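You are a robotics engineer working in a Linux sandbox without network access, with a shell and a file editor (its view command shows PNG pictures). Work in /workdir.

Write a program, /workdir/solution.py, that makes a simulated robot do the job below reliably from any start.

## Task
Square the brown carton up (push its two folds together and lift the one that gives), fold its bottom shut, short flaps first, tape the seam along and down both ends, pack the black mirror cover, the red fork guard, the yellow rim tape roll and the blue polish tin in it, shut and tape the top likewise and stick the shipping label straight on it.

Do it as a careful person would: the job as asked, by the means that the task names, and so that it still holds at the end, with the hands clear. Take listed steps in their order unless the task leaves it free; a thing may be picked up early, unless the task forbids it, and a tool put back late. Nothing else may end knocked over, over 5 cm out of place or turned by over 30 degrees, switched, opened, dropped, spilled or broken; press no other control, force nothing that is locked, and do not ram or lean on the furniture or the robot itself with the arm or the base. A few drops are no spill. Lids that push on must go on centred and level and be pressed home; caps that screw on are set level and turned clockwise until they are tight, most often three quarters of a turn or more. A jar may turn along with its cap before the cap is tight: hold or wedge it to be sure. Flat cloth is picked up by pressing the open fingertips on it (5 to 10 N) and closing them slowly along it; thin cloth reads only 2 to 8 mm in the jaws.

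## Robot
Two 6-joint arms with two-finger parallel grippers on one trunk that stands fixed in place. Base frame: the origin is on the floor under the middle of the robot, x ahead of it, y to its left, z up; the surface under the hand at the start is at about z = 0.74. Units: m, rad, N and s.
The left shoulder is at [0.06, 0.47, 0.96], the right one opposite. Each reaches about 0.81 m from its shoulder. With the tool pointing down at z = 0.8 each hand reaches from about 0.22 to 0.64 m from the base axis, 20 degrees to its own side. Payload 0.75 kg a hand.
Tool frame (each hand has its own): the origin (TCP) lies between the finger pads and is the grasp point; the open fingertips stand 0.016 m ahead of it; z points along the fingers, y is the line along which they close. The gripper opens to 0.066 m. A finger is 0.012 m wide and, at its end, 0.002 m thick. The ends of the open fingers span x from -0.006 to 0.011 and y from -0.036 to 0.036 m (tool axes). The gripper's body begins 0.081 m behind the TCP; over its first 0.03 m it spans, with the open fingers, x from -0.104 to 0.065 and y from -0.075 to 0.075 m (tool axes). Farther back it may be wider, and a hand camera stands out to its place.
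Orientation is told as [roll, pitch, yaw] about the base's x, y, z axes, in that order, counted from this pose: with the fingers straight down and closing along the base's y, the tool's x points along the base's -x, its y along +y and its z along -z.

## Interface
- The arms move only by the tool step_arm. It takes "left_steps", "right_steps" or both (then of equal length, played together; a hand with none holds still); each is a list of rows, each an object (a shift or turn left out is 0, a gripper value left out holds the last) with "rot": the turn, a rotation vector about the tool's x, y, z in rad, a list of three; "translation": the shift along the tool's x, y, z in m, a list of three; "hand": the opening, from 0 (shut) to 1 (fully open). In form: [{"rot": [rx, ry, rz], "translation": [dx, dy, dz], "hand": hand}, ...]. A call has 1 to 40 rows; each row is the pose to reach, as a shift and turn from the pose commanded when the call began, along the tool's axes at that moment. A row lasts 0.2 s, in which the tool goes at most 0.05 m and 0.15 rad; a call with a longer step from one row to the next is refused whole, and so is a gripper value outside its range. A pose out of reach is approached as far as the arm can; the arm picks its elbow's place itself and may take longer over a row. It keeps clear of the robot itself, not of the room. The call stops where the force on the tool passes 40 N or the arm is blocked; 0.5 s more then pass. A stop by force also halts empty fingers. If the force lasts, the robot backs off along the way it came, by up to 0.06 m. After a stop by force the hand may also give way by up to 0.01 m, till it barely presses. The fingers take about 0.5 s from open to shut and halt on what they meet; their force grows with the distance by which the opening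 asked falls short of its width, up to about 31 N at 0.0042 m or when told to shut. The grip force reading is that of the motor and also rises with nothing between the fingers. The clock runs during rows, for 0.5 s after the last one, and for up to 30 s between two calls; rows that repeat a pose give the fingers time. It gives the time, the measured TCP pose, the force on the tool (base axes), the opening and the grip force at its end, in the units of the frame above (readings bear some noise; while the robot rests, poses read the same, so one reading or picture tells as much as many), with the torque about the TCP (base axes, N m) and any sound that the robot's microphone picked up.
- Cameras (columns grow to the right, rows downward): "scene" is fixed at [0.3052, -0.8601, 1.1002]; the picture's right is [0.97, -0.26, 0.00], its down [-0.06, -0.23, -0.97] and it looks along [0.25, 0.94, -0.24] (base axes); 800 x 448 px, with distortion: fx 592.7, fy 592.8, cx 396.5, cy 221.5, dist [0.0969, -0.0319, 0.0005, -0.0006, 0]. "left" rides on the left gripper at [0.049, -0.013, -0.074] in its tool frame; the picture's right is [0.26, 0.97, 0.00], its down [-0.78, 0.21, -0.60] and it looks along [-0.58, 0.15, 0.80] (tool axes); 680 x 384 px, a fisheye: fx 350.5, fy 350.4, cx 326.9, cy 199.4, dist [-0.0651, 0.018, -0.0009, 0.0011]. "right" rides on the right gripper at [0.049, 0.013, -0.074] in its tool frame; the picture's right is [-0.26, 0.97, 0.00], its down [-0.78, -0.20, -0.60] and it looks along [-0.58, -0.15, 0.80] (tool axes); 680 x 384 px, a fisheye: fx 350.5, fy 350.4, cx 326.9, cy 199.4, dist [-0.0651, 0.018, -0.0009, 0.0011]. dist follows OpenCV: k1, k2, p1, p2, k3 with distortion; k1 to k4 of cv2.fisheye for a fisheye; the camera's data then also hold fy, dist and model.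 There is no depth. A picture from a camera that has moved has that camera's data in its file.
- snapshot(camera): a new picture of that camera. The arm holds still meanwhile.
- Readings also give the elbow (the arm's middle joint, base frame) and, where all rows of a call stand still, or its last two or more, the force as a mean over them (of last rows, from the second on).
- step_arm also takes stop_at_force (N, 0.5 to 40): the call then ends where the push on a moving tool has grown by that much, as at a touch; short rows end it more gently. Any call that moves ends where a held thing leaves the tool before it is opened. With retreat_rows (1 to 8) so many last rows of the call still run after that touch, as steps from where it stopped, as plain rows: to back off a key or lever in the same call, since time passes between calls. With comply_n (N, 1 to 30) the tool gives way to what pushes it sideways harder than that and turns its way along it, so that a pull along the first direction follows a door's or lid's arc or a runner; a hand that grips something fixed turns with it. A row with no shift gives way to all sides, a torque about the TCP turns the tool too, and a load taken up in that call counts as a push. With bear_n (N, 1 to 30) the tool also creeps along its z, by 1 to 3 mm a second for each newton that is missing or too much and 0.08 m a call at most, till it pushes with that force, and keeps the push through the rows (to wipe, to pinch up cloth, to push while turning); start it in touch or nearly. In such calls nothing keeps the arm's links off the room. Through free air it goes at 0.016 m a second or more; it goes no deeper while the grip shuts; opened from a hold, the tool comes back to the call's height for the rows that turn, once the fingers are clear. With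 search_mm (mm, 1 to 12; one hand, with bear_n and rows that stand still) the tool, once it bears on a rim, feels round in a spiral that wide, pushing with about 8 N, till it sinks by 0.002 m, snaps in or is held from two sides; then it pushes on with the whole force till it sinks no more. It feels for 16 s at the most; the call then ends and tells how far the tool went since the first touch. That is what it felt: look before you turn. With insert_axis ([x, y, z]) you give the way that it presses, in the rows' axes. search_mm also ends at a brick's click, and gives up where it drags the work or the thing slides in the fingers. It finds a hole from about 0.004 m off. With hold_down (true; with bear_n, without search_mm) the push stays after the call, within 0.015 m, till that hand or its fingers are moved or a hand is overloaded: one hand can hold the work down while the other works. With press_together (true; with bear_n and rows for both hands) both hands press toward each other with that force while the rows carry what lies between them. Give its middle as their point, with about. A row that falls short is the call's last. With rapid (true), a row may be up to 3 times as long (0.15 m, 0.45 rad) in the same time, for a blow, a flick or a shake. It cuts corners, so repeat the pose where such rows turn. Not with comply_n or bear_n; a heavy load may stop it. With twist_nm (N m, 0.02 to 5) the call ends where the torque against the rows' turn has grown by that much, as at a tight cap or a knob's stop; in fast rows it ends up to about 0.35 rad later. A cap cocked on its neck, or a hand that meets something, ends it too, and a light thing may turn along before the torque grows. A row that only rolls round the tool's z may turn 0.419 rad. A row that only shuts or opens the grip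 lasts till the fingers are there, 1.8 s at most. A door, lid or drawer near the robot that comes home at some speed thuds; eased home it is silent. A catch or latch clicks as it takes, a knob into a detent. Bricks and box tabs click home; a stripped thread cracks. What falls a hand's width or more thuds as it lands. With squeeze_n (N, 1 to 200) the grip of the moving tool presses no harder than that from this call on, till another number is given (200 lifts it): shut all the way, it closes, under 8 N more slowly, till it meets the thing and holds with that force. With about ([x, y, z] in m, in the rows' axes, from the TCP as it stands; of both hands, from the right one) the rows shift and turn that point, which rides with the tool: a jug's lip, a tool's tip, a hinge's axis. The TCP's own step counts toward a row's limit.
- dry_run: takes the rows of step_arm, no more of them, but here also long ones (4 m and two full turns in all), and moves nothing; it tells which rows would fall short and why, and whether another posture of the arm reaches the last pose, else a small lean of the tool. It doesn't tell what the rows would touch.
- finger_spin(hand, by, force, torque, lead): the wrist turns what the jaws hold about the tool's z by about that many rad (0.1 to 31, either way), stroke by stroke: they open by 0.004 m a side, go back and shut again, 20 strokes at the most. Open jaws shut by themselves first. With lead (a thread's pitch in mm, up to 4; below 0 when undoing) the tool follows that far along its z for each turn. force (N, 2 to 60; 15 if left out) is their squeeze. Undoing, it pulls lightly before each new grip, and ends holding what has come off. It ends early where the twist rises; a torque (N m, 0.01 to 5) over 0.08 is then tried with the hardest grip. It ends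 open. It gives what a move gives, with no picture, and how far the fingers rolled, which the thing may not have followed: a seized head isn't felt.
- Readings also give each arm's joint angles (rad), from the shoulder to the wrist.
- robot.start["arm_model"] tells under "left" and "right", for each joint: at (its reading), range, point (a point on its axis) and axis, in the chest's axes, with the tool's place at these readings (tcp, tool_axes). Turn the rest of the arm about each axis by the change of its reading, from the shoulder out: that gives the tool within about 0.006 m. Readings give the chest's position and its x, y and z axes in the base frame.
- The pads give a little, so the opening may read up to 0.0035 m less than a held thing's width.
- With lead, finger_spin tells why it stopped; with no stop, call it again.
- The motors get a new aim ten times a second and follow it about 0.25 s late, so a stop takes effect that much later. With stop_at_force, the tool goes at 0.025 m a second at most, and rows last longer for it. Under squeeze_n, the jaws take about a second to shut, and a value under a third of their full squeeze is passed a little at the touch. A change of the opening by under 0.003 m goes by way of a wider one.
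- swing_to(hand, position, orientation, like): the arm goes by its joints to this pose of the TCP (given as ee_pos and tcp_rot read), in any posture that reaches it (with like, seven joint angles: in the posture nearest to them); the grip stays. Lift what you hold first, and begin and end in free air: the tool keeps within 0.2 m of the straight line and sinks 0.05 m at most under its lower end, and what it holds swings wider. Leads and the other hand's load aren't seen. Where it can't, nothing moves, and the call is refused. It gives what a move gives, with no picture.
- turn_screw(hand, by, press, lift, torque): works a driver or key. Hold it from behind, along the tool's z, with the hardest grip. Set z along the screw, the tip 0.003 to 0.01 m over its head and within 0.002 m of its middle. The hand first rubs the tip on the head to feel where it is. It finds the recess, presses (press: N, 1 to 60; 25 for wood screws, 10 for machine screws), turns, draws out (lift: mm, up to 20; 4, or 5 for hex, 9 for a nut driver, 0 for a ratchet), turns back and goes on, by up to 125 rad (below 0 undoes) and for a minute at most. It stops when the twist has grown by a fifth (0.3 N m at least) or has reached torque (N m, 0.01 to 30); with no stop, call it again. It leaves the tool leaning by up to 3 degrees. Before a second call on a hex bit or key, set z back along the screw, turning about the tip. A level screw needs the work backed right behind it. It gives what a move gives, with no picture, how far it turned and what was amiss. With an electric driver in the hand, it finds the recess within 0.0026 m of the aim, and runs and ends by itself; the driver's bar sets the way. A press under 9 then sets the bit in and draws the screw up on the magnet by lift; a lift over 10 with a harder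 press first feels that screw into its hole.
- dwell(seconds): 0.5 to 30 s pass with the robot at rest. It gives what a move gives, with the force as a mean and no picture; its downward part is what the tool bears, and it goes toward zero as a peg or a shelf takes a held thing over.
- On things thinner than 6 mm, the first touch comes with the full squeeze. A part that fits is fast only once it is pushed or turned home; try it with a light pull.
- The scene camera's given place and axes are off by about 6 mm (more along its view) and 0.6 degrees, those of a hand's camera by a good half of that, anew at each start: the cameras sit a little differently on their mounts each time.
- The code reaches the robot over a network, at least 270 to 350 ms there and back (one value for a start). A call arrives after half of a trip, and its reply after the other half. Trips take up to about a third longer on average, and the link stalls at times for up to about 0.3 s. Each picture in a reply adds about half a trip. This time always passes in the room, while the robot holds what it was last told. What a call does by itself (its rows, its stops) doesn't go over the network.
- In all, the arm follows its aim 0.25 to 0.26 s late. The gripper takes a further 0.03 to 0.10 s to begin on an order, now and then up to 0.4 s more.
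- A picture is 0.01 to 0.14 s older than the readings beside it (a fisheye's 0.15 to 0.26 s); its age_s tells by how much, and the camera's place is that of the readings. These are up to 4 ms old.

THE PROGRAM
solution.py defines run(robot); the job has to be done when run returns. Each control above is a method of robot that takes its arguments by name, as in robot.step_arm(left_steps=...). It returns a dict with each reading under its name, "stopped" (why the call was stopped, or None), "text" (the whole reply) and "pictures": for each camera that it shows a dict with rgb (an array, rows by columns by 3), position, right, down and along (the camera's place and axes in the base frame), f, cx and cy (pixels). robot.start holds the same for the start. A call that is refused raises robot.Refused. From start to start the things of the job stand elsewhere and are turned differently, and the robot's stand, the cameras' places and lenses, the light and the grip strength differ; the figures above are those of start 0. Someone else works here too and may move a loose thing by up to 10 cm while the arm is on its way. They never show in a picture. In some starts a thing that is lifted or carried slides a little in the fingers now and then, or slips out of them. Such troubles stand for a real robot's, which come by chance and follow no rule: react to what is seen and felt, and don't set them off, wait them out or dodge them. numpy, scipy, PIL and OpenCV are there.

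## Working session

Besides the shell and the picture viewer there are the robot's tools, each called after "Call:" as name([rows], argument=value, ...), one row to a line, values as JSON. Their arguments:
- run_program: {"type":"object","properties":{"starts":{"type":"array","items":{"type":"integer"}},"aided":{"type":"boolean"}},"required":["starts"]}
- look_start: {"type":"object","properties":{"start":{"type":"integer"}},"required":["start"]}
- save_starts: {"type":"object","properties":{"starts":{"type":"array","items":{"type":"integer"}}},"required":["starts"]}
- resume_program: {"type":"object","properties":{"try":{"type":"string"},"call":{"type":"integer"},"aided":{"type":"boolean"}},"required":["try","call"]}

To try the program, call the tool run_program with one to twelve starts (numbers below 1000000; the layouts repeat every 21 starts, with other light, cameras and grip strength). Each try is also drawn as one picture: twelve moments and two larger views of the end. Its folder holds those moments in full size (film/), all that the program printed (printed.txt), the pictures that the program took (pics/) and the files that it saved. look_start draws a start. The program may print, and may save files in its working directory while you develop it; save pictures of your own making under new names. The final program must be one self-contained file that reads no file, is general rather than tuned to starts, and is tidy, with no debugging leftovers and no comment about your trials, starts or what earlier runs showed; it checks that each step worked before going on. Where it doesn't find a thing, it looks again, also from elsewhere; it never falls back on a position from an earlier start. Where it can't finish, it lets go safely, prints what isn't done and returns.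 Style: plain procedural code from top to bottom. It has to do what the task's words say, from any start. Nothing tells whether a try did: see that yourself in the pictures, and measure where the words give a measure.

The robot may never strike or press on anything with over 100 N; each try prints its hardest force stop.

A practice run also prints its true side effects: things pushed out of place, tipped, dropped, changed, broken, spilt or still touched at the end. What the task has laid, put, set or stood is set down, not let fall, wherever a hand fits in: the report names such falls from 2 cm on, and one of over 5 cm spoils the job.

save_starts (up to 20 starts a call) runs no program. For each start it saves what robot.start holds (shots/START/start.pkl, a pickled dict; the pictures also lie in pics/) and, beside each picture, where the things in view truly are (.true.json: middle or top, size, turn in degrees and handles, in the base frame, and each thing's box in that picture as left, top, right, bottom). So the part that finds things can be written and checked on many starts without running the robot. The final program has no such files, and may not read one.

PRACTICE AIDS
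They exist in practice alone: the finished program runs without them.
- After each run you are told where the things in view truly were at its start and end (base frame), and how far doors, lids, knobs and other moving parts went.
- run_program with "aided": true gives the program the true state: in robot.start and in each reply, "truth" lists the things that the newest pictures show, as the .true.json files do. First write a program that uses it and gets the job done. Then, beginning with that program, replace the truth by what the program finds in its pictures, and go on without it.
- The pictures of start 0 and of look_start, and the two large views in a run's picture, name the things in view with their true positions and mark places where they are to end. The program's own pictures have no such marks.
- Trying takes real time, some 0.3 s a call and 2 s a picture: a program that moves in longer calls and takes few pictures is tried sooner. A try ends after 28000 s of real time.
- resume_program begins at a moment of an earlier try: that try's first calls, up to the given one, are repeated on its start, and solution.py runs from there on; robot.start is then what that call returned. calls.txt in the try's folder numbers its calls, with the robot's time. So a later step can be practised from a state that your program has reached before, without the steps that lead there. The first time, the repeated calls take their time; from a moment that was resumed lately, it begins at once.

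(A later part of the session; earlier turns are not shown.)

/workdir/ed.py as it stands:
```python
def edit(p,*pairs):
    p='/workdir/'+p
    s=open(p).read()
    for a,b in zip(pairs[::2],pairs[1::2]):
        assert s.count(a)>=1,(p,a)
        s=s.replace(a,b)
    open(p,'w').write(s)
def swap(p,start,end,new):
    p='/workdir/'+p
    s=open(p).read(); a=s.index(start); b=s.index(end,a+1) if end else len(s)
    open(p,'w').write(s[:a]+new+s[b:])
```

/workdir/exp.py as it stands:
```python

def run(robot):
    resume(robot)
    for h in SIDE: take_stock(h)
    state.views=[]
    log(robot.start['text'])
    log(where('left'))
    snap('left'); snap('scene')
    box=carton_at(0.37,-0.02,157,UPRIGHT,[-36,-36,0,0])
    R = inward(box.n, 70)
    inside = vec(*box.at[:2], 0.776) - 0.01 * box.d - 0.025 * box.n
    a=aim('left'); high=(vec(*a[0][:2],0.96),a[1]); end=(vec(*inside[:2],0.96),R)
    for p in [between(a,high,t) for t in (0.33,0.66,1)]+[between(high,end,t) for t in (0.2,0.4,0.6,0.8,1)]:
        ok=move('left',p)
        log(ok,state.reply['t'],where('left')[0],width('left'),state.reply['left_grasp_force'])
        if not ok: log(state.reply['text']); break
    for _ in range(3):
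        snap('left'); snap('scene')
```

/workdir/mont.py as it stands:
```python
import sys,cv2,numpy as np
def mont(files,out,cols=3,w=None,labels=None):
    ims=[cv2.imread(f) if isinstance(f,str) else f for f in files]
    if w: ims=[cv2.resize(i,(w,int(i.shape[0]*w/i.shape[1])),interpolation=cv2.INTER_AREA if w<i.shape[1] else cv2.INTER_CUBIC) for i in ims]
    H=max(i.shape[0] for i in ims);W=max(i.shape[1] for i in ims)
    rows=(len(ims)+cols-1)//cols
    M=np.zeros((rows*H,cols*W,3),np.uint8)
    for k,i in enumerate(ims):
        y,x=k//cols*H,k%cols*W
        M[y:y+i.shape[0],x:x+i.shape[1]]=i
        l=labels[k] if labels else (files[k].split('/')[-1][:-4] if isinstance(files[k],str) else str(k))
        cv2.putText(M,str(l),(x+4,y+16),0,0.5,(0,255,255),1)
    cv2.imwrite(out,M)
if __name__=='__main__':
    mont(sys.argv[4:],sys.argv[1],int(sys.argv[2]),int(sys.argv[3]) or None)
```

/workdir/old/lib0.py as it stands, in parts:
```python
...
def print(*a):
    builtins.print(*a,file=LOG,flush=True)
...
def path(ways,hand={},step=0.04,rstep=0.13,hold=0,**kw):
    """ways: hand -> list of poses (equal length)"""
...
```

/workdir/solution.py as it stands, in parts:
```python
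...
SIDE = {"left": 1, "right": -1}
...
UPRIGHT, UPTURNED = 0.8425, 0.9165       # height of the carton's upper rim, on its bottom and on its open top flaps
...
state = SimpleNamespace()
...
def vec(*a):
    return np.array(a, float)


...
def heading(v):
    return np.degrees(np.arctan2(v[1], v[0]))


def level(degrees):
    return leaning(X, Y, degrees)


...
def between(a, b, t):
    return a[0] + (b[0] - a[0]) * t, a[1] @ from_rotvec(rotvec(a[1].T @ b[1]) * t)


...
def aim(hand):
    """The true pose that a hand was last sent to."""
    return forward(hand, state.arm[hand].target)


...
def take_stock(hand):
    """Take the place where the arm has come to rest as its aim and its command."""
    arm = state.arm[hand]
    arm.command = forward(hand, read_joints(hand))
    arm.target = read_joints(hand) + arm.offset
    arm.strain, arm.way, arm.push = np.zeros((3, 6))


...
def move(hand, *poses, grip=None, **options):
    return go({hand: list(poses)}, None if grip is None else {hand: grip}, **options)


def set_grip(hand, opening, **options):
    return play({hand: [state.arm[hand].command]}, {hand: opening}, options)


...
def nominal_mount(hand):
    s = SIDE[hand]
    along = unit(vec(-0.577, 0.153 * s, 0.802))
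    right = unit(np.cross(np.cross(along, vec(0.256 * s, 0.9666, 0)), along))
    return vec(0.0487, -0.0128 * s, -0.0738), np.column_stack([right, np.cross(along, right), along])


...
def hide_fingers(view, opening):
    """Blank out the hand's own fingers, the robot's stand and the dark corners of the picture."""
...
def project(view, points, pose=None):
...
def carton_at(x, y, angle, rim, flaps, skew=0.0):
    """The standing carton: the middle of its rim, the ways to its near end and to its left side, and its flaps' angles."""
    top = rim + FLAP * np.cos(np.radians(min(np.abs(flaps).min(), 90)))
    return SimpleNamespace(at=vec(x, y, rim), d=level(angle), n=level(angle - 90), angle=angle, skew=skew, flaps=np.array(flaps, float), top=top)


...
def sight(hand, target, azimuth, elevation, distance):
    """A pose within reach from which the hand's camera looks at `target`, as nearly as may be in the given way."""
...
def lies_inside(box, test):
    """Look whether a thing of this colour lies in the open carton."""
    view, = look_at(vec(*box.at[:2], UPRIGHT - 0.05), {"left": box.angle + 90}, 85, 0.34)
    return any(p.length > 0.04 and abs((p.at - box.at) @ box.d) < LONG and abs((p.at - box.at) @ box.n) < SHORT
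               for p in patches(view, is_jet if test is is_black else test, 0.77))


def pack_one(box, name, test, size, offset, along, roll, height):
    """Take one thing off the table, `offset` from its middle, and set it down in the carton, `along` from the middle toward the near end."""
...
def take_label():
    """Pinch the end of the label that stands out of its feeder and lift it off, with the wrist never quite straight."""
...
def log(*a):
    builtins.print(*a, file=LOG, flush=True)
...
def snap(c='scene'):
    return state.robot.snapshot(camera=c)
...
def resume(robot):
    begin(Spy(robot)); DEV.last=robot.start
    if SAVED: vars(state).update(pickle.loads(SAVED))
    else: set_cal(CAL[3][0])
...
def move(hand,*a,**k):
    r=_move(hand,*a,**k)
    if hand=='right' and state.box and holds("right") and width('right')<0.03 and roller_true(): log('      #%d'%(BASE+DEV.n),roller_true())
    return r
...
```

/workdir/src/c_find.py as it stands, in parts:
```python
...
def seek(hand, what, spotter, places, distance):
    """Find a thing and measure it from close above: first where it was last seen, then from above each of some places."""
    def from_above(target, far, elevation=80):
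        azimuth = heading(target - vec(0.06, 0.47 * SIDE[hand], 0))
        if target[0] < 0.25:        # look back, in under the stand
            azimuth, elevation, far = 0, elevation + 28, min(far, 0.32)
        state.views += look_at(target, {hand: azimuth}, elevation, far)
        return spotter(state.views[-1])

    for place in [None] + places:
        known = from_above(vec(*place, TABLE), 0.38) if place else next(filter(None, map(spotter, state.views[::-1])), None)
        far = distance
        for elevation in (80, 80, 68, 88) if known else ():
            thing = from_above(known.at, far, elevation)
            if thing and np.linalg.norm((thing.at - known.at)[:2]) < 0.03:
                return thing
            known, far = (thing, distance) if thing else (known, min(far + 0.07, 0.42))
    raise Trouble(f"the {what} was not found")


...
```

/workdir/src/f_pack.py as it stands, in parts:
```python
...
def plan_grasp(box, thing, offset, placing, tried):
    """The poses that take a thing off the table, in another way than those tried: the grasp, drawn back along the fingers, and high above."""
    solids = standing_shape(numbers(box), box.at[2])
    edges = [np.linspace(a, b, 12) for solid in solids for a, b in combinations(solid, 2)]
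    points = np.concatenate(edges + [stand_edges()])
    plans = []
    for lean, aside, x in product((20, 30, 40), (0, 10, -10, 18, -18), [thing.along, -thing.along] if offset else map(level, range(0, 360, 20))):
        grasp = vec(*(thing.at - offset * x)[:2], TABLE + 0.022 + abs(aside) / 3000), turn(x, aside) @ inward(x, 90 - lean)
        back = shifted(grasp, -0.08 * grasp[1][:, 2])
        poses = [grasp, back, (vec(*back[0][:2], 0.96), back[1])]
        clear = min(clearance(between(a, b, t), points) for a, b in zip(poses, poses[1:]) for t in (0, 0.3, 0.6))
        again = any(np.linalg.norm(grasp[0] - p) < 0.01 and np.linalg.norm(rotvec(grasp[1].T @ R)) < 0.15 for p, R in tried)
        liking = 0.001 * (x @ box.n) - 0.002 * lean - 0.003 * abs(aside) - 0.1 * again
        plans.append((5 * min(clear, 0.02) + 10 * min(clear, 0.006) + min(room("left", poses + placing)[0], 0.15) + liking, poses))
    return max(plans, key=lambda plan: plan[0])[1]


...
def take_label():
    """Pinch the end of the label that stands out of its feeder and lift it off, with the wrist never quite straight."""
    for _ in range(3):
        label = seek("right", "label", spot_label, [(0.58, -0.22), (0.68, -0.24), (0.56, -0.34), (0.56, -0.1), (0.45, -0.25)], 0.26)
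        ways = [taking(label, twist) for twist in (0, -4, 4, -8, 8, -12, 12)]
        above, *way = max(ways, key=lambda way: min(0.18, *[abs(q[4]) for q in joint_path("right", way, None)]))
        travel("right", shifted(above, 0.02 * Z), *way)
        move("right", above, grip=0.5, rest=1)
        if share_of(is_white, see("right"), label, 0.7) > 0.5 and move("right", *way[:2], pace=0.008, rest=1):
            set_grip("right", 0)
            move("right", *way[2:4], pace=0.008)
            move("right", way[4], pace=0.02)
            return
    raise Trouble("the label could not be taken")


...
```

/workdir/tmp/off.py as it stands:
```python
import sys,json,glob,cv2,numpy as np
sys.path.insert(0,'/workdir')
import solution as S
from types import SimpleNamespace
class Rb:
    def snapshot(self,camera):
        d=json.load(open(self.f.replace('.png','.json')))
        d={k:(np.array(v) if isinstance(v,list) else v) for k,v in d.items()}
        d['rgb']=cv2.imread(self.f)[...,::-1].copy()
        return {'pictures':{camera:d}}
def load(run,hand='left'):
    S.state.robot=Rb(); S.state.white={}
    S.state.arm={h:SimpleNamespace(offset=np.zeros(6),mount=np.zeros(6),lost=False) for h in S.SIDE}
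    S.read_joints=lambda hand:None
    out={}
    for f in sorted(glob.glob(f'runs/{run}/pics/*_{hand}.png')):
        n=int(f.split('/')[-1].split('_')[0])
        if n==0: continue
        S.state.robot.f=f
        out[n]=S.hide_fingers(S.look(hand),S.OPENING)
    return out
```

```bash
cd /workdir && cat runs/090_start343/log.txt | cut -c1-400; P=runs/090_start343/pics; python3 mont.py tmp/m.png 2 800 $(ls $P/*.png | tail -8 | head -4)
```

```text
t: 635.9
left_ee_pos: [0.3068, 0.4542, 0.8405]
left_tcp_rot: [0.009, -0.4, -1.997]
left_ft_force: [-0.8, -0.8, -4.0]
left_moment: [0.03, -0.1, 0.01]
left_width: 0.0542
left_grasp_force: 14.4
left_joint angles: [-0.197, 0.096, 0.0, 2.339, 0.396, 0.977, -2.461]
left_elbow: [0.1469, 0.4868, 1.2529]
right_ee_pos: [0.298, -0.4238, 1.04]
right_tcp_rot: [-0.012, -0.003, 0.022]
right_ft_force: [0.4, 0.2, -0.2]
right_moment: [-0.01, 0.03, 0.02]
right_width: 0.0655
right_grasp_force: 0.1
right_joint angles: [0.202, -0.382, 0.0, 2.023, -0.012, 1.501, 0.18]
right_elbow: [0.004, -0.481, 1.2611]
left joints allow a turn about the tool's z of: [0.524, -5.411]
chest position: [0.0001, 0.0001, 0.96]
chest axes: [[1.0, 0.0, 0.0], [0.0, 1.0, 0.0], [0.0, 0.0, 1.0]]
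(array([0.304, 0.458, 0.836]), array([[ 0.467,  0.866, -0.177],
       [ 0.813, -0.5  , -0.299],
       [-0.347, -0.004, -0.938]]))
  ~ #282 True L e[6 1 7] F[ 0  1 -3]
True 638.1 [0.31  0.46  0.884] 0.0542 14.1
True 639.3 [0.309 0.46  0.923] 0.0542 14.4
   !! #284 ['heard: thud']
True 641.1 [0.307 0.46  0.967] 0.0358 0.1
   !! #285 ['stopped in row 1 (left hand): the held thing left the tool; the commanded pose is now the measured one']
  ~ #285 False L e[0 0 0] F[ 0 -1 -1]
False 642.1 [0.307 0.458 0.967] 0.0063 0.1
t: 642.1
left_ee_pos: [0.308, 0.452, 0.9728]
left_tcp_rot: [0.042, -0.389, -2.028]
left_ft_force: [0.3, -0.9, -0.9]
left_moment: [-0.03, -0.04, 0.09]
left_width: 0.0063
left_grasp_force: 0.1
left_joint angles: [-0.194, -0.199, 0.0, 2.138, 0.337, 1.419, -2.302]
left_elbow: [0.0591, 0.47, 1.2659]
right_ee_pos: [0.2979, -0.4237, 1.04]
right_tcp_rot: [-0.012, -0.003, 0.022]
right_ft_force: [0.2, -0.1, 0.8]
right_moment: [-0.01, 0.03, 0.03]
right_width: 0.0655
right_grasp_force: 0.2
right_joint angles: [0.202, -0.382, 0.0, 2.023, -0.012, 1.501, 0.18]
right_elbow: [0.004, -0.481, 1.2611]
left joints allow a turn about the tool's z of: [0.698, -5.236]
chest position: [0.0001, 0.0001, 0.96]
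chest axes: [[1.0, 0.0, 0.0], [0.0, 1.0, 0.0], [0.0, 0.0, 1.0]]
stopped in row 1 (left hand): the held thing left the tool; the commanded pose is now the measured one
```

View /workdir/tmp/m.png

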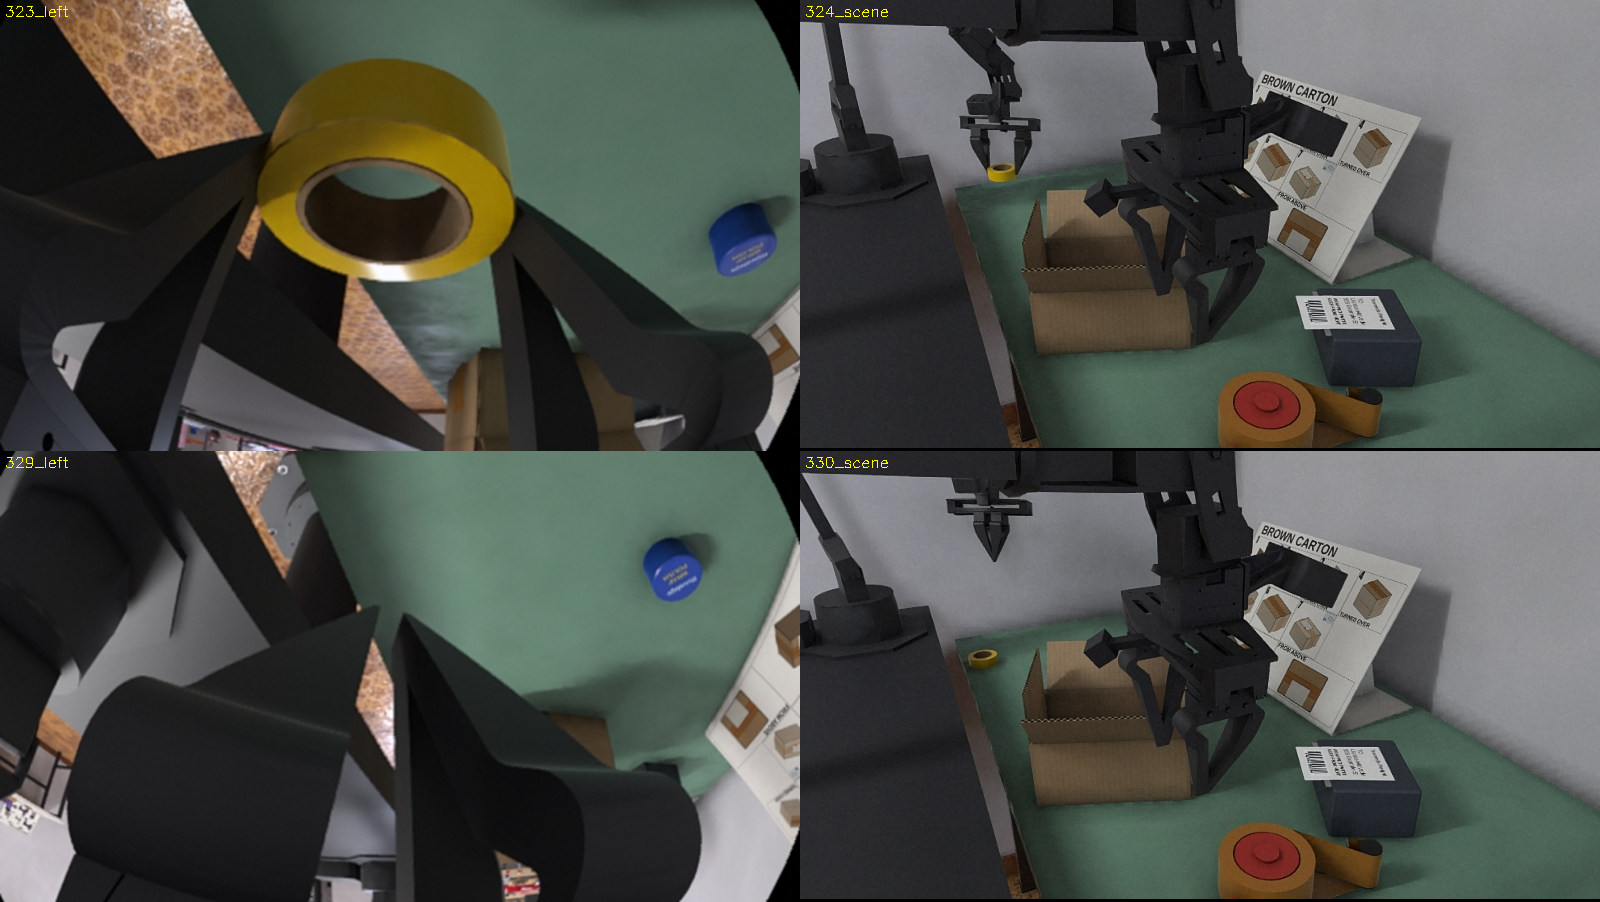

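```bash
cd /workdir && python3 - <<'E'
s=open('exp.py').read()
s=s.replace("    snap('left'); snap('scene')\n    box","    set_grip('left',0,squeeze_n=200)\n    box").replace("range(3)","range(1)").replace("    log(robot.start['text'])\n","")
open('exp.py','w').write(s)
E
./mk 089_start343 0 && sed -i 's/^BASE=0$/BASE=279/' solution.py
```

```text
(no output)
```

Call:
resume_program(try="089_start343", call=279, aided=true)

```text
start 343: the program ran to its end; ended at 650 s after 11 calls; force stops 0; side effects: ct tape is still touched; picture: runs/091_start343/film.png
truly, at the start (base frame, m): brown carton middle [0.384, 0.068, 0.742], turned -93.0 degrees; black mirror cover middle [0.372, 0.258, 0.755], turned -28.0 degrees; brown carton inside top [0.34, 0.07, 0.818], turned -93.0 degrees; red fork guard middle [0.601, 0.461, 0.753], turned -139.0 degrees; yellow rim tape roll middle [0.288, 0.433, 0.75], turned 161.0 degrees; blue polish tin middle [0.515, 0.294, 0.754], turned -144.0 degrees; shipping label middle [0.617, -0.238, 0.815], turned -116.0 degrees; brown carton back bottom flap middle [0.287, -0.077, 0.751], turned to 0.0 degrees (shut 90.0, open 0.0); brown carton front bottom flap middle [0.296, 0.073, 0.742], turned to 0.0 degrees (shut 90.0, open 0.0); brown carton left bottom flap middle [0.301, 0.103, 0.748], turned to 0.0 degrees (shut 90.0, open 0.0); brown carton right bottom flap middle [0.289, -0.107, 0.744], turned to -0.0 degrees (shut 90.0, open 0.0); brown carton back wall middle [0.376, -0.082, 0.751], turned to 178.0 degrees (shut 90.0, open 0.0); brown carton left wall middle [0.386, 0.098, 0.748], turned to 2.0 degrees (shut 90.0, open 0.0); brown carton right wall middle [0.374, -0.112, 0.744], turned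 to 2.0 degrees (shut 90.0, open 0.0); brown carton back top flap middle [0.464, -0.087, 0.751], turned to 0.0 degrees (shut 90.0, open 0.0); brown carton front top flap middle [0.473, 0.062, 0.742], turned to 0.0 degrees (shut 90.0, open 0.0)
truly, at the end (base frame, m): brown carton middle [0.397, 0.052, 0.792], turned -23.0 degrees; black mirror cover middle [0.324, -0.014, 0.762], turned -112.0 degrees; brown carton inside top [0.368, -0.019, 0.748], turned -23.0 degrees; red fork guard middle [0.437, -0.042, 0.76], turned 72.0 degrees; yellow rim tape roll middle [0.376, -0.047, 0.948], turned 170.0 degrees; shipping label middle [0.617, -0.238, 0.815], turned -116.0 degrees; brown carton back top flap middle [0.336, -0.113, 0.874], turned to -36.6 degrees (shut 90.0, open 0.0); brown carton right top flap middle [0.47, -0.061, 0.877], turned to -0.0 degrees (shut 90.0, open 0.0); brown carton left top flap middle [0.272, 0.021, 0.877], turned to 0.0 degrees (shut 90.0, open 0.0); brown carton front top flap middle [0.406, 0.073, 0.874], turned to -35.9 degrees (shut 90.0, open 0.0); brown carton back wall middle [0.344, -0.092, 0.792], turned to 92.4 degrees (shut 90.0, open 0.0); brown carton right wall middle [0.47, -0.061, 0.792], turned to 87.6 degrees (shut 90.0, open 0.0); brown carton left wall middle [0.272, 0.021, 0.792], turned to 87.6 degrees (shut 90.0, open 0.0); brown carton back bottom flap middle [0.359, -0.057, 0.742], turned to 90.0 degrees (shut 90.0, open 0.0); brown carton right bottom flap middle [0.434, -0.048, 0.746], turned to 89.9 degrees (shut 90.0, open 0.0); brown carton front bottom flap middle [0.383, 0.017, 0.742], turned to 90.2 degrees (shut 90.0, open 0.0)
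truly, parts that move: brown carton back bottom flap turns from 90 (shut) to 0 (open) degrees: 0 at the start, 0 to 90 on the way, 90 at the end; brown carton front bottom flap turns from 90 (shut) to 0 (open) degrees: 0 at the start, 0 to 90.2 on the way, 90.2 at the end; brown carton left bottom flap turns from 90 (shut) to 0 (open) degrees: 0 at the start, 0 to 0 on the way, 0 at the end; brown carton right bottom flap turns from 90 (shut) to 0 (open) degrees: -0 at the start, -0 to 89.9 on the way, 89.9 at the end; brown carton back wall turns from 90 (shut) to 0 (open) degrees: 178 at the start, 92.4 to 178 on the way, 92.4 at the end; brown carton left wall turns from 90 (shut) to 0 (open) degrees: 2 at the start, 2 to 87.6 on the way, 87.6 at the end; brown carton right wall turns from 90 (shut) to 0 (open) degrees: 2 at the start, 2 to 87.6 on the way, 87.6 at the end; brown carton back top flap turns from 90 (shut) to 0 (open) degrees: 0 at the start, -36.6 to 0 on the way, -36.6 at the end
```

```bash
cd /workdir && cat runs/091_start343/log.txt | cut -c1-200 | head -30
```

```text
(array([0.304, 0.458, 0.836]), array([[ 0.467,  0.866, -0.177],
       [ 0.813, -0.5  , -0.299],
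       [-0.347, -0.004, -0.938]]))
  ~ #281 True L e[6 2 4] F[ 0 -1 -3]
True 638.7 [0.31  0.461 0.881] 0.0538 21.3
True 639.9 [0.308 0.461 0.923] 0.0538 20.3
True 641.1 [0.307 0.46  0.965] 0.0547 0.3
True 642.8 [0.321 0.359 0.966] 0.0538 20.6
  ~ #285 True L e[5 5 6] F[-4  3 -2]
True 644.4 [0.335 0.261 0.966] 0.0538 20.4
True 646.0 [0.348 0.158 0.963] 0.0538 20.0
True 647.6 [0.361 0.058 0.964] 0.0538 19.9
True 649.3 [ 0.375 -0.045  0.963] 0.0538 20.5
```

```bash
cd /workdir; grep -n "squeeze_n" src/*.py exp_pack.py exp_put.py | cut -c1-170; cat src/g_run.py; grep -n "state.views" src/*.py | cut -c1-170
```

```text
src/e_tape.py:67:        set_grip("right", 0, squeeze_n=12)
src/e_tape.py:70:    set_grip("right", 1, squeeze_n=200)
src/e_tape.py:94:        set_grip("right", 0, squeeze_n=12)
src/e_tape.py:98:            set_grip("right", 0, squeeze_n=200)
src/e_tape.py:103:        set_grip("right", 1, squeeze_n=200)
src/e_tape.py:114:        set_grip("right", 0, squeeze_n=14)
src/e_tape.py:117:    set_grip("right", 1, squeeze_n=200)
src/f_pack.py:71:            set_grip("left", 0, squeeze_n=15)
src/f_pack.py:76:                set_grip("left", min(1.0, (width("left") + 0.012) / OPENING), squeeze_n=200)
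src/f_pack.py:80:            set_grip("left", 1, squeeze_n=200)
src/f_pack.py:85:        set_grip("left", 1, squeeze_n=200)
src/g_run.py:22:        set_grip(hand, 1, squeeze_n=200)
exp_pack.py:12:        set_grip('left',0,squeeze_n=15)
exp_pack.py:15:        set_grip('left',min(1,(width('left')+0.012)/0.066),squeeze_n=200); look('left'); show('open',W,'l')
exp_put.py:11:    set_grip('right',0,squeeze_n=14)
exp_put.py:14:    set_grip('right',1,squeeze_n=200); snap(); show('open',W,'r')


# ---------------------------------------------------------------- the job

def choose_places(place):
    """Where to open the carton, where to stand it up, and where to fold, tape and pack it, clear of the other things."""
    free = free_table(place)
    with_hands = np.array([vec(x, y, 0) for x, y in ((0.179, 0.125), (0.2, 0), (0.179, -0.125), (-0.179, -0.125), (-0.22, -0.04), (-0.22, 0.07), (-0.179, 0.125))])
    bent = np.array([a * LONG * X + b * SHORT * level(130) for a, b in ((1, 1), (1, -1), (-1, -1), (-1, 1))]) @ turn(Z, -slant(130)).T
    square = np.array([vec(a * LONG, b * SHORT, 0) for a, b in ((1, 1), (1, -1), (-1, -1), (-1, 1))])
    flat = roomiest(free, list(product((0.37, 0.355, 0.34, 0.385, 0.4), (0.04, 0.02, 0, 0.06, 0.08), (90, 82, 98))), with_hands, 0.02)
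    stand = roomiest(free, list(product((0.36, 0.35, 0.37), (0.02, 0, -0.02, 0.04, 0.06), (90, 80, 100))), bent, 0.025)
    site = roomiest(free, list(product((0.362, 0.355, 0.37), (-0.02, -0.03, -0.01, 0), (158, 155))), square, 0.05)
    return np.array(flat), np.array(stand), np.array(site)


def let_go():
    """Lay the gun down if it is still held, and take the hands clear."""
    if state.gun_out and holds("right") and width("right") < 0.03:
        return_gun()
    for hand in SIDE:
        set_grip(hand, 1, squeeze_n=200)
    for hand in sorted(SIDE, key=lambda hand: -where(hand)[0][2]):
        try:
            park(hand)
        except Trouble as trouble:
            print(f"A hand is not parked: {trouble}.")


def run(robot):
    begin(robot)
    state.gun_home, state.gun_out = None, False
    left_to_do = ["squaring up", "folding the bottom", "taping the bottom", "packing", "folding the top", "taping the top", "labelling"]
    try:
        place = calibrate()
        flat, stand, site = choose_places(place)
        box = square_up(place, flat, stand)
        left_to_do.pop(0)
        box = fold_flaps(splay(turn_to(box, site), site), site)
        left_to_do.pop(0)
        box = tape_seam(box)
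        left_to_do.pop(0)
        box = pack(splay(turn_to(turn_over(box, site), site), site))
        left_to_do.pop(0)
        box = fold_flaps(box, site)
        left_to_do.pop(0)
        box = tape_seam(box)
        left_to_do.pop(0)
        stick_label(box)
    except (Trouble, robot.Refused) as trouble:
        print(f"Stopped: {trouble}. Not done: {', '.join(left_to_do)}.")
    let_go()
src/b_vision.py:289:            state.views = [hide_fingers(view, OPENING) for view in wide + views]
src/c_find.py:225:    free = cv2.morphologyEx((survey(state.views, is_carton, TABLE)[1] | under).astype(np.uint8), cv2.MORPH_CLOSE, np.ones((3, 3)))
src/c_find.py:339:        state.views += look_at(target, {hand: azimuth}, elevation, far)
src/c_find.py:340:        return spotter(state.views[-1])
src/c_find.py:343:        known = from_above(vec(*place, TABLE), 0.38) if place else next(filter(None, map(spotter, state.views[::-1])), None)
```

```bash
cd /workdir && cat src/[a-y]*.py > solution.py && cat > tmp/t2.py <<'E'
import sys; sys.path.insert(0,'/workdir/tmp')
from off import *
from itertools import product
V=load('089_start341','right'); v0=V[474]
S.state.box=S.carton_at(0.362,-0.02,158,S.UPRIGHT,[90,90,90,90])
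def view(place,hand='right'):
    t=S.vec(*place,S.TABLE); az=S.heading(t-S.vec(0.06,0.47*S.SIDE[hand],0))
    p,R=S.sight(hand,t,az,80,0.38); at,ax=S.nominal_mount(hand)
    v=SimpleNamespace(hand=hand,lens=v0.lens,pose=(p+R@at,R@ax),tone=np.zeros_like(v0.tone))
    S.hide_fingers(v,S.OPENING); v.bad=cv2.dilate((v.tone[...,2]<-4).astype(np.uint8),np.ones((7,7)),borderValue=1)
    return v
def whole(v,x,y,a):
    u=S.level(a); w=S.level(a+90); c=S.vec(x,y,0.815)
    C=[c+s*0.057*u+t*0.038*w for s,t in((1,1),(1,-1),(-1,-1),(-1,1))]
    P=np.concatenate([np.linspace(C[i],C[(i+1)%4],8) for i in range(4)])
    px=S.project(v,P).round().astype(int)
    if (px<0).any() or (px[:,0]>=680).any() or (px[:,1]>=384).any(): return False
    return not v.bad[px[:,1],px[:,0]].any()
old=[(0.58,-0.22),(0.68,-0.24),(0.56,-0.34),(0.56,-0.1),(0.45,-0.25)]
cand=list(product((0.46,0.52,0.58,0.64,0.7,0.76),(-0.4,-0.34,-0.28,-0.22,-0.16,-0.1,-0.04)))
L=list(product(np.arange(0.47,0.74,0.02),np.arange(-0.36,-0.08,0.02),(-30,0,30)))
M={p:np.array([whole(v,*l) for l in L]) for p in set(old+cand) for v in [view(p)]}
print('old',(sum(M[p] for p in old)>0).mean())
chosen=[];cnt=np.zeros(len(L))
for k in range(12):
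    p=max(cand,key=lambda p:(M[p]*0.2**cnt).sum()*(p not in chosen)); chosen.append(p); cnt+=M[p]; print(p,(cnt>0).mean().round(3),(cnt>1).mean().round(3))
E
python3 tmp/t2.py; grep -n -B3 -A3 "seek(" src/e_tape.py | cut -c1-220
```

```text
old 0.8826530612244898
(0.7, -0.34) 0.357 0.0
(0.64, -0.22) 0.594 0.119
(0.52, -0.34) 0.762 0.145
(0.76, -0.4) 0.878 0.265
(0.58, -0.28) 0.946 0.454
(0.58, -0.22) 0.968 0.592
(0.46, -0.34) 0.986 0.726
(0.7, -0.28) 0.993 0.827
(0.52, -0.16) 0.998 0.888
(0.7, -0.4) 1.0 0.932
(0.76, -0.34) 1.0 0.959
(0.64, -0.16) 1.0 0.976
74-def take_gun(box):
75-    """Find the gun and lift it. Where it lies is its home, unless this hand has lost it there."""
76-    for _ in range(7):
77:        gun = seek("right", "tape gun", spot_gun, [(0.38, -0.27), (0.3, -0.36), (0.48, -0.36), (0.3, -0.14), (0.5, -0.14), (0.38, 0.1)], 0.33)
78-        if not gun.handle or gun.upturned:
79-            (turn_gun_over if gun.handle else tip_over)(gun)
80-            continue
```

```bash
cd /workdir && python3 - <<'E'
from ed import edit
edit('src/c_find.py','''first where it was last seen, then from above each of some places."""''','''first where it was last seen, then from above some places and beside them."""''',
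'''    for place in [None] + places:
''','''    for place in [None] + places + [(x + 0.03, y - 0.04) for x, y in places]:
''')
edit('src/f_pack.py','''    for _ in range(3):
        label = seek("right", "label", spot_label, [(0.58, -0.22), (0.68, -0.24), (0.56, -0.34), (0.56, -0.1), (0.45, -0.25)], 0.26)
''','''    places = [(0.58, -0.28), (0.64, -0.22), (0.7, -0.34), (0.52, -0.34), (0.58, -0.22), (0.7, -0.28), (0.46, -0.34), (0.52, -0.16), (0.64, -0.16)]
    for _ in range(3):
        label = seek("right", "label", spot_label, places, 0.26)
''',
'''set_grip("left", 0, squeeze_n=15)''','''set_grip("left", 0, squeeze_n=30)''',
'''poses = [grasp, back, (vec(*back[0][:2], 0.96), back[1])]''','''poses = [grasp, back, (vec(max(back[0][0], 0.37), back[0][1], 0.96), back[1])]''',
'''the grasp, drawn back along the fingers, and high above."""''','''the grasp, drawn back along the fingers, and high, away from the edge."""''')
E
cat src/[a-y]*.py > solution.py; awk 'length>150' solution.py | wc -l; awk '{ if (length>m) m=length } END {print m}' solution.py; cat src/e_tape.py
```

```text
5
165


# ---------------------------------------------------------------- taping

def gun_grasp(gun, slope, lift=0.0, load=0.0, along=-0.036):
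    """The right hand on the handle of the gun as it lies on the table, but turned by gun.twist."""
    point = gun.at + turn(Z, gun.angle) @ vec(along + min(0, gun.twist) / 2000, GUN_HANDLE[1], lift - 0.006)
    return point, turn(Z, gun.angle + gun.twist) @ inward(-X, slope) @ ROLLED, load * Z


def nearness(gun):
    """How much nearer to the robot's stand a gun lies than a leaning hand has room for."""
    return np.clip(0.37 - gun.at[0], 0, 0.04)


def twisted(gun, *stages):
    """The gun with the least twist that keeps the wrist off its ends through these stages of gun_grasp."""
    options = [SimpleNamespace(**{**vars(gun), "twist": twist}) for twist in (0, -4, -8, -12, 4, 8, 12)]
    return max(options, key=lambda option: min(0.035, *map(joint_room, joint_path("right", [gun_grasp(option, *stage) for stage in stages], None))))


def unwinding(pose):
    """Poses that roll the right hand from `pose` to the side where it tapes, the way round that its last joint allows."""
    q = inverse("right", pose[:2])
    return [(*forward("right", np.r_[q[:5], angle]), pose[2]) for angle in np.linspace(q[5], -2.4, 2 + int(abs(q[5] + 2.4)))]


def gun_frame(box, along, height, lean, side=0.0, cant=0.0):
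    """The gun's roller and axes over the seam: so far from the far end and above the flaps, its handle leaning ahead."""
    nose = -leaning(Z, box.d, lean)
    roller = box.at + (along - LONG - CARD) * box.d + (height + CARD / 2) * Z + side * box.n
    return roller, np.column_stack([nose, np.cross(-box.n, nose), -box.n]) @ turn(Y, cant)


def gun_pose(held, frame, push=0 * Z):
    """The hand's pose that puts the gun into a frame with its roller pushing; `held` is the hand's pose in the gun's frame."""
    roller, axes = frame
    tcp, weight = roller + axes @ (held[0] - GUN_ROLLER), GUN_WEIGHT * Z
    return tcp, axes @ held[1], np.r_[push + weight, np.cross(roller - tcp, push) + np.cross(axes @ (0.03 * X - held[0]), weight)]


def settled_grip():
    """The hand's pose in the gun's frame, once the gun has swung in the fingers till its handle rests on the hand."""
    return vec(-0.0515, -0.0175, -0.0205), inward(-X, 42.5) @ ROLLED


def tip_over(gun):
    """Lay a gun that stands on its roll onto its plate, by a push high on the hub's side."""
    hub_side = level(gun.angle + 90)
    above, beside, over = (placed(TIP, tool_axes(-Z, hub_side), vec(*gun.at[:2], TABLE + z) + v * hub_side) for v, z in ((0.05, 0.16), (0.05, 0.08), (-0.04, 0.085)))
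    travel("right", above, beside, over)
    set_grip("right", 0)
    move("right", beside, over, pace=0.008, rest=2)


def turn_gun_over(gun):
    """Lift an upturned gun by its handle's end till it hangs, turn it round and lay it on its plate at its home."""
    home, gun = state.gun_home or gun, twisted(gun, (88, 0.1), (88, 0), (88, 0.3))
    ahead_of = level(home.angle)
    nose = home.at + turn(Z, home.angle) @ vec(0.13, GUN_HANDLE[1], -0.006)
    laying = [(nose + 0.24 * leaning(-ahead_of, Z, angle) + lift * Z, inward(-ahead_of, slope))
              for angle, lift, slope in ((70, 0.1, 60), (70, 0, 60), (50, 0, 70), (25, 0, 80), (0, 0, 88))]
    above, grasp, *lifting = [gun_grasp(gun, 88, *stage) for stage in ((0.1, 0, -0.11), (0, 0, -0.11), (0.15, 2, -0.07), (0.32, GUN_WEIGHT, 0))]
    travel("right", above, grasp, *lifting)
    move("right", above, grip=1, rest=1)
    if still_there(see("right"), gun.handle) and move("right", grasp, pace=0.012):
        set_grip("right", 0, squeeze_n=12)
        if holds("right") and move("right", *lifting, pace=0.015, rest=2) and move("right", *joint_way("right", laying[0]), pace=0.02):
            move("right", *laying[1:], pace=0.01, rest=1)
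    set_grip("right", 1, squeeze_n=200)
    move("right", shifted(aim("right"), 0.1 * Z))


def take_gun(box):
    """Find the gun and lift it. Where it lies is its home, unless this hand has lost it there."""
    for _ in range(7):
        gun = seek("right", "tape gun", spot_gun, [(0.38, -0.27), (0.3, -0.36), (0.48, -0.36), (0.3, -0.14), (0.5, -0.14), (0.38, 0.1)], 0.33)
        if not gun.handle or gun.upturned:
            (turn_gun_over if gun.handle else tip_over)(gun)
            continue
        if not state.gun_out and not (state.gun_home and np.linalg.norm(gun.at - state.gun_home.at) < 0.03):
            state.gun_home = gun
        near = nearness(gun)
        grasp, out = (80 + 200 * near, 0), near - 0.036
        gun = twisted(gun, (80, 0.09), grasp, (80, 0.2, 0, out - DRAWN))
        raising = unwinding(gun_grasp(gun, 80, 0.2, GUN_WEIGHT, out - DRAWN))
        later = [gun_pose(settled_grip(), gun_frame(box, *stage)) for stage in ((-0.04, 0.09, 0, -0.08), (0, -0.05, 0), (0.24, -0.01, 58))]
        travel("right", gun_grasp(gun, 80, 0.09), gun_grasp(gun, *grasp), *raising, *later)
        move("right", gun_grasp(gun, 80, 0.07), grip=1, rest=1)
        if not still_there(see("right"), gun.handle):
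            continue
        move("right", gun_grasp(gun, *grasp), pace=0.012)
        state.gun_out = True
        set_grip("right", 0, squeeze_n=12)
        lifting = [gun_grasp(gun, *stage) for stage in ((grasp[0], 0.004, 0, out), (80, 0.04, 2, out), (80, 0.11, 3, out - DRAWN),
                                                        (80, 0.15, GUN_WEIGHT, out - DRAWN))]
        if holds("right") and move("right", *lifting, pace=0.012, rest=2):
            set_grip("right", 0, squeeze_n=200)
            if holds("right") and move("right", *raising):
                return
        if holds("right"):
            return_gun()
        set_grip("right", 1, squeeze_n=200)
    raise Trouble("the tape gun could not be picked up")


def return_gun():
    """Lay the gun down at its home, nose first and from behind."""
    slope = 80 + 200 * nearness(state.gun_home)
    high, touching, low, down = (78, 0.22, GUN_WEIGHT, -0.045 - DRAWN), (78, 0.125, GUN_WEIGHT, -0.045 - DRAWN), (80, 0.05, 2, -0.06), (slope, 0, 0, -0.047)
    gun = twisted(state.gun_home, high, touching, down)
    went = move("right", *unwinding(gun_grasp(gun, *high))[::-1], gun_grasp(gun, *touching))
    if holds("right"):
        set_grip("right", 0, squeeze_n=14)
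        went = move("right", gun_grasp(gun, *low), gun_grasp(gun, *down), pace=0.01, rest=1) and went
    state.gun_out = not went
    set_grip("right", 1, squeeze_n=200)
    back = shifted(aim("right"), -0.06 * aim("right")[1][:, 2])
    move("right", back, gun_grasp(gun, 78, 0.17, 0, -0.04))


def sight_gun(held):
    """The hand's pose in the gun's frame as the left camera sees it, or None; it should be about `held`."""
    tcp, R = where("right")

    def moved(x):
        axes = R @ held[1].T
        return tcp + axes @ (GUN_ROLLER - held[0] + vec(x[0], 0, x[1])), axes @ turn(Y, x[2])

    def shape(x):
        roller, axes = moved(x)
        roll, nose = drum(GUN_ROLL, 0.053, 0.024), drum(GUN_ROLLER, 0.0125, 0.024)
        return [roller + (solid - GUN_ROLLER) @ axes.T for solid in (roll, np.vstack([nose, drum(GUN_ROLL - 0.04 * Y, 0.012, 0.024)]))]

    view = see("left")
    for shift in (0, 0.025, -0.025):
        x = fit_shape([view], shape, [0, shift, np.degrees(-shift / 0.19)], [0.04, 0.05, 12], is_tape)
        if x is not None:
            roller, axes = moved(x)
            return GUN_ROLLER + axes.T @ (tcp - roller), axes.T @ R
    return None


def straddle_pose(box, lift, push=0.0, along=0.06, yaw=0.0):
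    """The open left hand on both long flaps, astride the seam near the near end."""
    return *placed(CAMERA_EDGE, inward(level(box.angle + yaw), 50), box.at + along * box.d + (lift + CARD / 2) * Z), -push * Z


def steady_pose(box, lift, push=0.0, side=0.055):
    """The open left hand on the left flap, clear of the gun's way."""
    return *placed(CAMERA_EDGE, inward(box.n, 35), box.at + side * box.n + (lift + CARD / 2) * Z), -push * Z


def lay_tape(box):
    """Roll one strip up the far end, along the seam and down the near end, and cut it, while the left hand holds the carton."""
    def roll(*stages, pace=0.01):
        poses = [gun_pose(held, gun_frame(box, *stage), push) for push, *stage in stages]
        return move("right", *poses, pace=pace, rest=2) and holds("right")

    held, free, d, end = settled_grip(), 0 * Z, box.d, 2 * (LONG + CARD)
    aside = [shifted(straddle_pose(box, 0.04, 0, 0.06, -45), 0.09 * box.n), steady_pose(box, 0.03, 0, 0.07)]
    travel("left", straddle_pose(box, 0.11), straddle_pose(box, 0), *aside, steady_pose(box, 0))
    if not holds("right"):
        return
    move("left", straddle_pose(box, 0.06), grip=1)
    over = (-0.035, 0.035, 6)
    laid = (move("left", straddle_pose(box, 0, 3), straddle_pose(box, 0, 16), pace=0.012)
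            and roll((free, -0.04, 0.09, 0, -0.08), (free, *over), pace=0.03))
    for _ in range(2):
        seen = laid and sight_gun(held)
        held, laid = seen or held, bool(seen)
        laid = laid and roll((free, *over))
    laid = (laid and roll((free, -0.03, -0.046, 0), pace=0.02)
            and roll((5 * d, 0.005, -0.042, 0), (5 * d, 0.005, 0, 2), (free, 0.008, 0.004, 4), (free, 0.008, 0.022, 6), (free, 0.018, 0.02, 6))
            and roll((d - 5 * Z, 0.02, 0.013, 6), (-5 * Z, 0.08, 0.013, 8)))
    move("left", straddle_pose(box, 0), straddle_pose(box, 0.03, 0, 0.08), pace=0.01)
    if laid:
        laid = (move("left", *aside) and move("left", steady_pose(box, 0), steady_pose(box, 0, 18), pace=0.012)
                and roll((-5 * Z, 0.15, 0.013, 40), (-5 * Z, end - 0.03, 0.013, 58, 0.003), (-5 * Z, end - 0.003, 0.013, 58, 0.003))
                and roll((-Z, end + 0.028, 0.014, 58, 0.005), (free, end + 0.028, -0.008, 58, 0.009, CANT))
                and roll((-4.5 * d, end + 0.008, -0.008, 58, 0.009, CANT), (-4.5 * d, end + 0.008, -0.041, 58, 0.009, CANT))
                and roll((-4.5 * d, end + 0.008, -0.041, 36, 0.009, CANT))
                and roll((free, end + 0.035, -0.041, 36, 0.009, CANT), (free, end + 0.035, 0.05, 36)))
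        move("left", steady_pose(box, 0), steady_pose(box, 0.1, 0, 0.12))
    else:
        move("left", straddle_pose(box, 0.11))
    if not laid:
        move("right", (*shifted(aim("right"), 0.09 * Z), GUN_WEIGHT * Z * holds("right")), pace=0.015)
    move("right", (*shifted(aim("right"), -0.2 * box.n + 0.04 * Z), GUN_WEIGHT * Z * holds("right")))


def shows_tape(view, middles, across):
    """Whether a strip through these points is more orange than the card beside it, nearly all the way."""
    pixels = np.array([project(view, middles + v * across) for v in (-0.05, -0.012, -0.006, 0.006, 0.012, 0.05)])
    tone = sample(view.tone, pixels, -9.0)
    orange = np.where(tone[..., 2] > HIDDEN, tone[..., 0] - tone[..., 1], np.inf)
    strip, card = np.median(orange[1:-1], 0), np.minimum(orange[0], orange[-1])
    seen = np.isfinite(strip + card)
    return seen.mean() > 0.5 and (strip > card + 0.15)[seen].mean() > 0.85


def is_taped(box):
    """Look whether tape runs along the seam and down both ends."""
    if box.flaps[2:].min() < 70:
        return False
    for hand, s, azimuth in (("left", 1, -65), ("right", -1, 135)):
        end = box.at + s * box.d * (LONG + CARD)
        view, = look_at(end - s * 0.02 * box.d, {hand: azimuth}, 52, 0.24)
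        if not (shows_tape(view, np.linspace(end - 0.008 * Z, end - 0.03 * Z, 12), box.n)
                and shows_tape(view, np.linspace(end - s * 0.008 * box.d, box.at, 30) + CARD / 2 * Z, box.n)):
            return False
    return True


def tape_seam(box):
    """Tape the folded flaps shut and put the gun back."""
    for _ in range(4):
        take_gun(box)
        lay_tape(box)
        if holds("right"):
            return_gun()
        box = refind(box, [90, 90, 80, 80])
        if is_taped(box):
            break
    else:
        raise Trouble("the tape does not lie along the seam and down both ends")
    if state.gun_out:
        take_gun(box)
        return_gun()
    return box
```

```bash
cd /workdir && cat > exp.py <<'E'

def run(robot):
    resume(robot)
    for h in SIDE: take_stock(h)
    state.views=[]
    box=state.box=carton_at(0.369,-0.019,157,UPRIGHT,[-36,-36,0,0])
    a=aim('left'); high=(vec(*a[0][:2],0.96),a[1])
    for p in [between(a,high,t) for t in (0.33,0.66,1)]:
        move('left',p)
    set_grip('left',1,squeeze_n=200)
    pack_one(box, "rim tape roll", is_yellow, (0.056, 0.056, 0.02), 0.0, -0.01, 0, 0.776)
    pack_one(box, "polish tin", is_blue, (0.056, 0.056, 0.028), 0.0, -0.01, 0, 0.792)
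    lies_inside(box,is_blue)
    log(take_label())
    set_grip('right',1)
E
sed -i '/take_label/d;/set_grip(.right/d' exp.py; ./mk 089_start343 0 && sed -i 's/^BASE=0$/BASE=279/' solution.py
```

```text
(no output)
```

Call:
resume_program(try="089_start343", call=279, aided=true)

```text
start 343: the program crashed; ended at 735 s after 76 calls; force stops 0; side effects: ct tape on the floor; ct tape was dropped, not set down; picture: runs/092_start343/film.png
truly, at the start (base frame, m): brown carton middle [0.384, 0.068, 0.742], turned -93.0 degrees; black mirror cover middle [0.372, 0.258, 0.755], turned -28.0 degrees; brown carton inside top [0.34, 0.07, 0.818], turned -93.0 degrees; red fork guard middle [0.601, 0.461, 0.753], turned -139.0 degrees; yellow rim tape roll middle [0.288, 0.433, 0.75], turned 161.0 degrees; blue polish tin middle [0.515, 0.294, 0.754], turned -144.0 degrees; shipping label middle [0.617, -0.238, 0.815], turned -116.0 degrees; brown carton back bottom flap middle [0.287, -0.077, 0.751], turned to 0.0 degrees (shut 90.0, open 0.0); brown carton front bottom flap middle [0.296, 0.073, 0.742], turned to 0.0 degrees (shut 90.0, open 0.0); brown carton left bottom flap middle [0.301, 0.103, 0.748], turned to 0.0 degrees (shut 90.0, open 0.0); brown carton right bottom flap middle [0.289, -0.107, 0.744], turned to -0.0 degrees (shut 90.0, open 0.0); brown carton back wall middle [0.376, -0.082, 0.751], turned to 178.0 degrees (shut 90.0, open 0.0); brown carton left wall middle [0.386, 0.098, 0.748], turned to 2.0 degrees (shut 90.0, open 0.0); brown carton right wall middle [0.374, -0.112, 0.744], turned to 2.0 degrees (shut 90.0, open 0.0); brown carton back top flap middle [0.464, -0.087, 0.751], turned to 0.0 degrees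 (shut 90.0, open 0.0); brown carton front top flap middle [0.473, 0.062, 0.742], turned to 0.0 degrees (shut 90.0, open 0.0)
truly, at the end (base frame, m): brown carton middle [0.397, 0.052, 0.792], turned -23.0 degrees; black mirror cover middle [0.324, -0.014, 0.762], turned -112.0 degrees; red fork guard middle [0.437, -0.042, 0.76], turned 72.0 degrees; shipping label middle [0.617, -0.238, 0.815], turned -116.0 degrees; red tape gun middle [0.412, -0.336, 0.769], turned 9.0 degrees; brown carton back top flap middle [0.336, -0.113, 0.874], turned to -36.6 degrees (shut 90.0, open 0.0); red tail lens middle [0.283, -0.665, 0.752], turned -90.0 degrees; red tail lamp middle [0.441, -0.654, 0.76], turned -90.0 degrees; red lamp lead middle [0.374, -0.708, 0.761]; brown carton back wall middle [0.344, -0.092, 0.792], turned to 92.4 degrees (shut 90.0, open 0.0); lead board middle [0.467, -0.692, 0.749], turned -90.0 degrees; brown carton right top flap middle [0.47, -0.061, 0.877], turned to -0.0 degrees (shut 90.0, open 0.0); orange indicator lens middle [0.283, -0.765, 0.754], turned -90.0 degrees
truly, parts that move: brown carton back bottom flap turns from 90 (shut) to 0 (open) degrees: 0 at the start, 0 to 90 on the way, 90 at the end; brown carton front bottom flap turns from 90 (shut) to 0 (open) degrees: 0 at the start, 0 to 90.2 on the way, 90.2 at the end; brown carton left bottom flap turns from 90 (shut) to 0 (open) degrees: 0 at the start, 0 to 89.9 on the way, 89.9 at the end; brown carton right bottom flap turns from 90 (shut) to 0 (open) degrees: -0 at the start, -0 to 89.9 on the way, 89.9 at the end; brown carton back wall turns from 90 (shut) to 0 (open) degrees: 178 at the start, 92.4 to 178 on the way, 92.4 at the end; brown carton left wall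 turns from 90 (shut) to 0 (open) degrees: 2 at the start, 2 to 87.6 on the way, 87.6 at the end; brown carton right wall turns from 90 (shut) to 0 (open) degrees: 2 at the start, 2 to 87.6 on the way, 87.6 at the end; brown carton back top flap turns from 90 (shut) to 0 (open) degrees: 0 at the start, -36.6 to 0 on the way, -36.6 at the end
Traceback (most recent call last):
  File "solution.py", line 1991, in run
    pack_one(box, "rim tape roll", is_yellow, (0.056, 0.056, 0.02), 0.0, -0.01, 0, 0.776)
    ~~~~~~~~^^^^^^^^^^^^^^^^^^^^^^^^^^^^^^^^^^^^^^^^^^^^^^^^^^^^^^^^^^^^^^^^^^^^^^^^^^^^^
  File "solution.py", line 1936, in g
    try: r=f(*a,**k)
           ~^^^^^^^^
  File "solution.py", line 1631, in pack_one
    thing = seek("left", name, partial(spot_good, test=test, size=size), places, 0.185 + 0.65 * size[0])
  File "solution.py", line 1936, in g
    try: r=f(*a,**k)
           ~^^^^^^^^
  File "solution.py", line 1031, in seek
    raise Trouble(f"the {what} was not found")
<run_path>.Trouble: the rim tape roll was not found
```

```bash
cd /workdir && cat runs/092_start343/log.txt | cut -c1-200 | head -40
```

```text
  ~ #280 True L e[6 2 7] F[-1  0 -4]
   !! #282 ['heard: thud']
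   !! #283 ['heard: thud, thud']
> #283 t641 pack_one rim tape roll
      ~ #315 True L e[  2 -25   1] F[-12 -12  -2]
```

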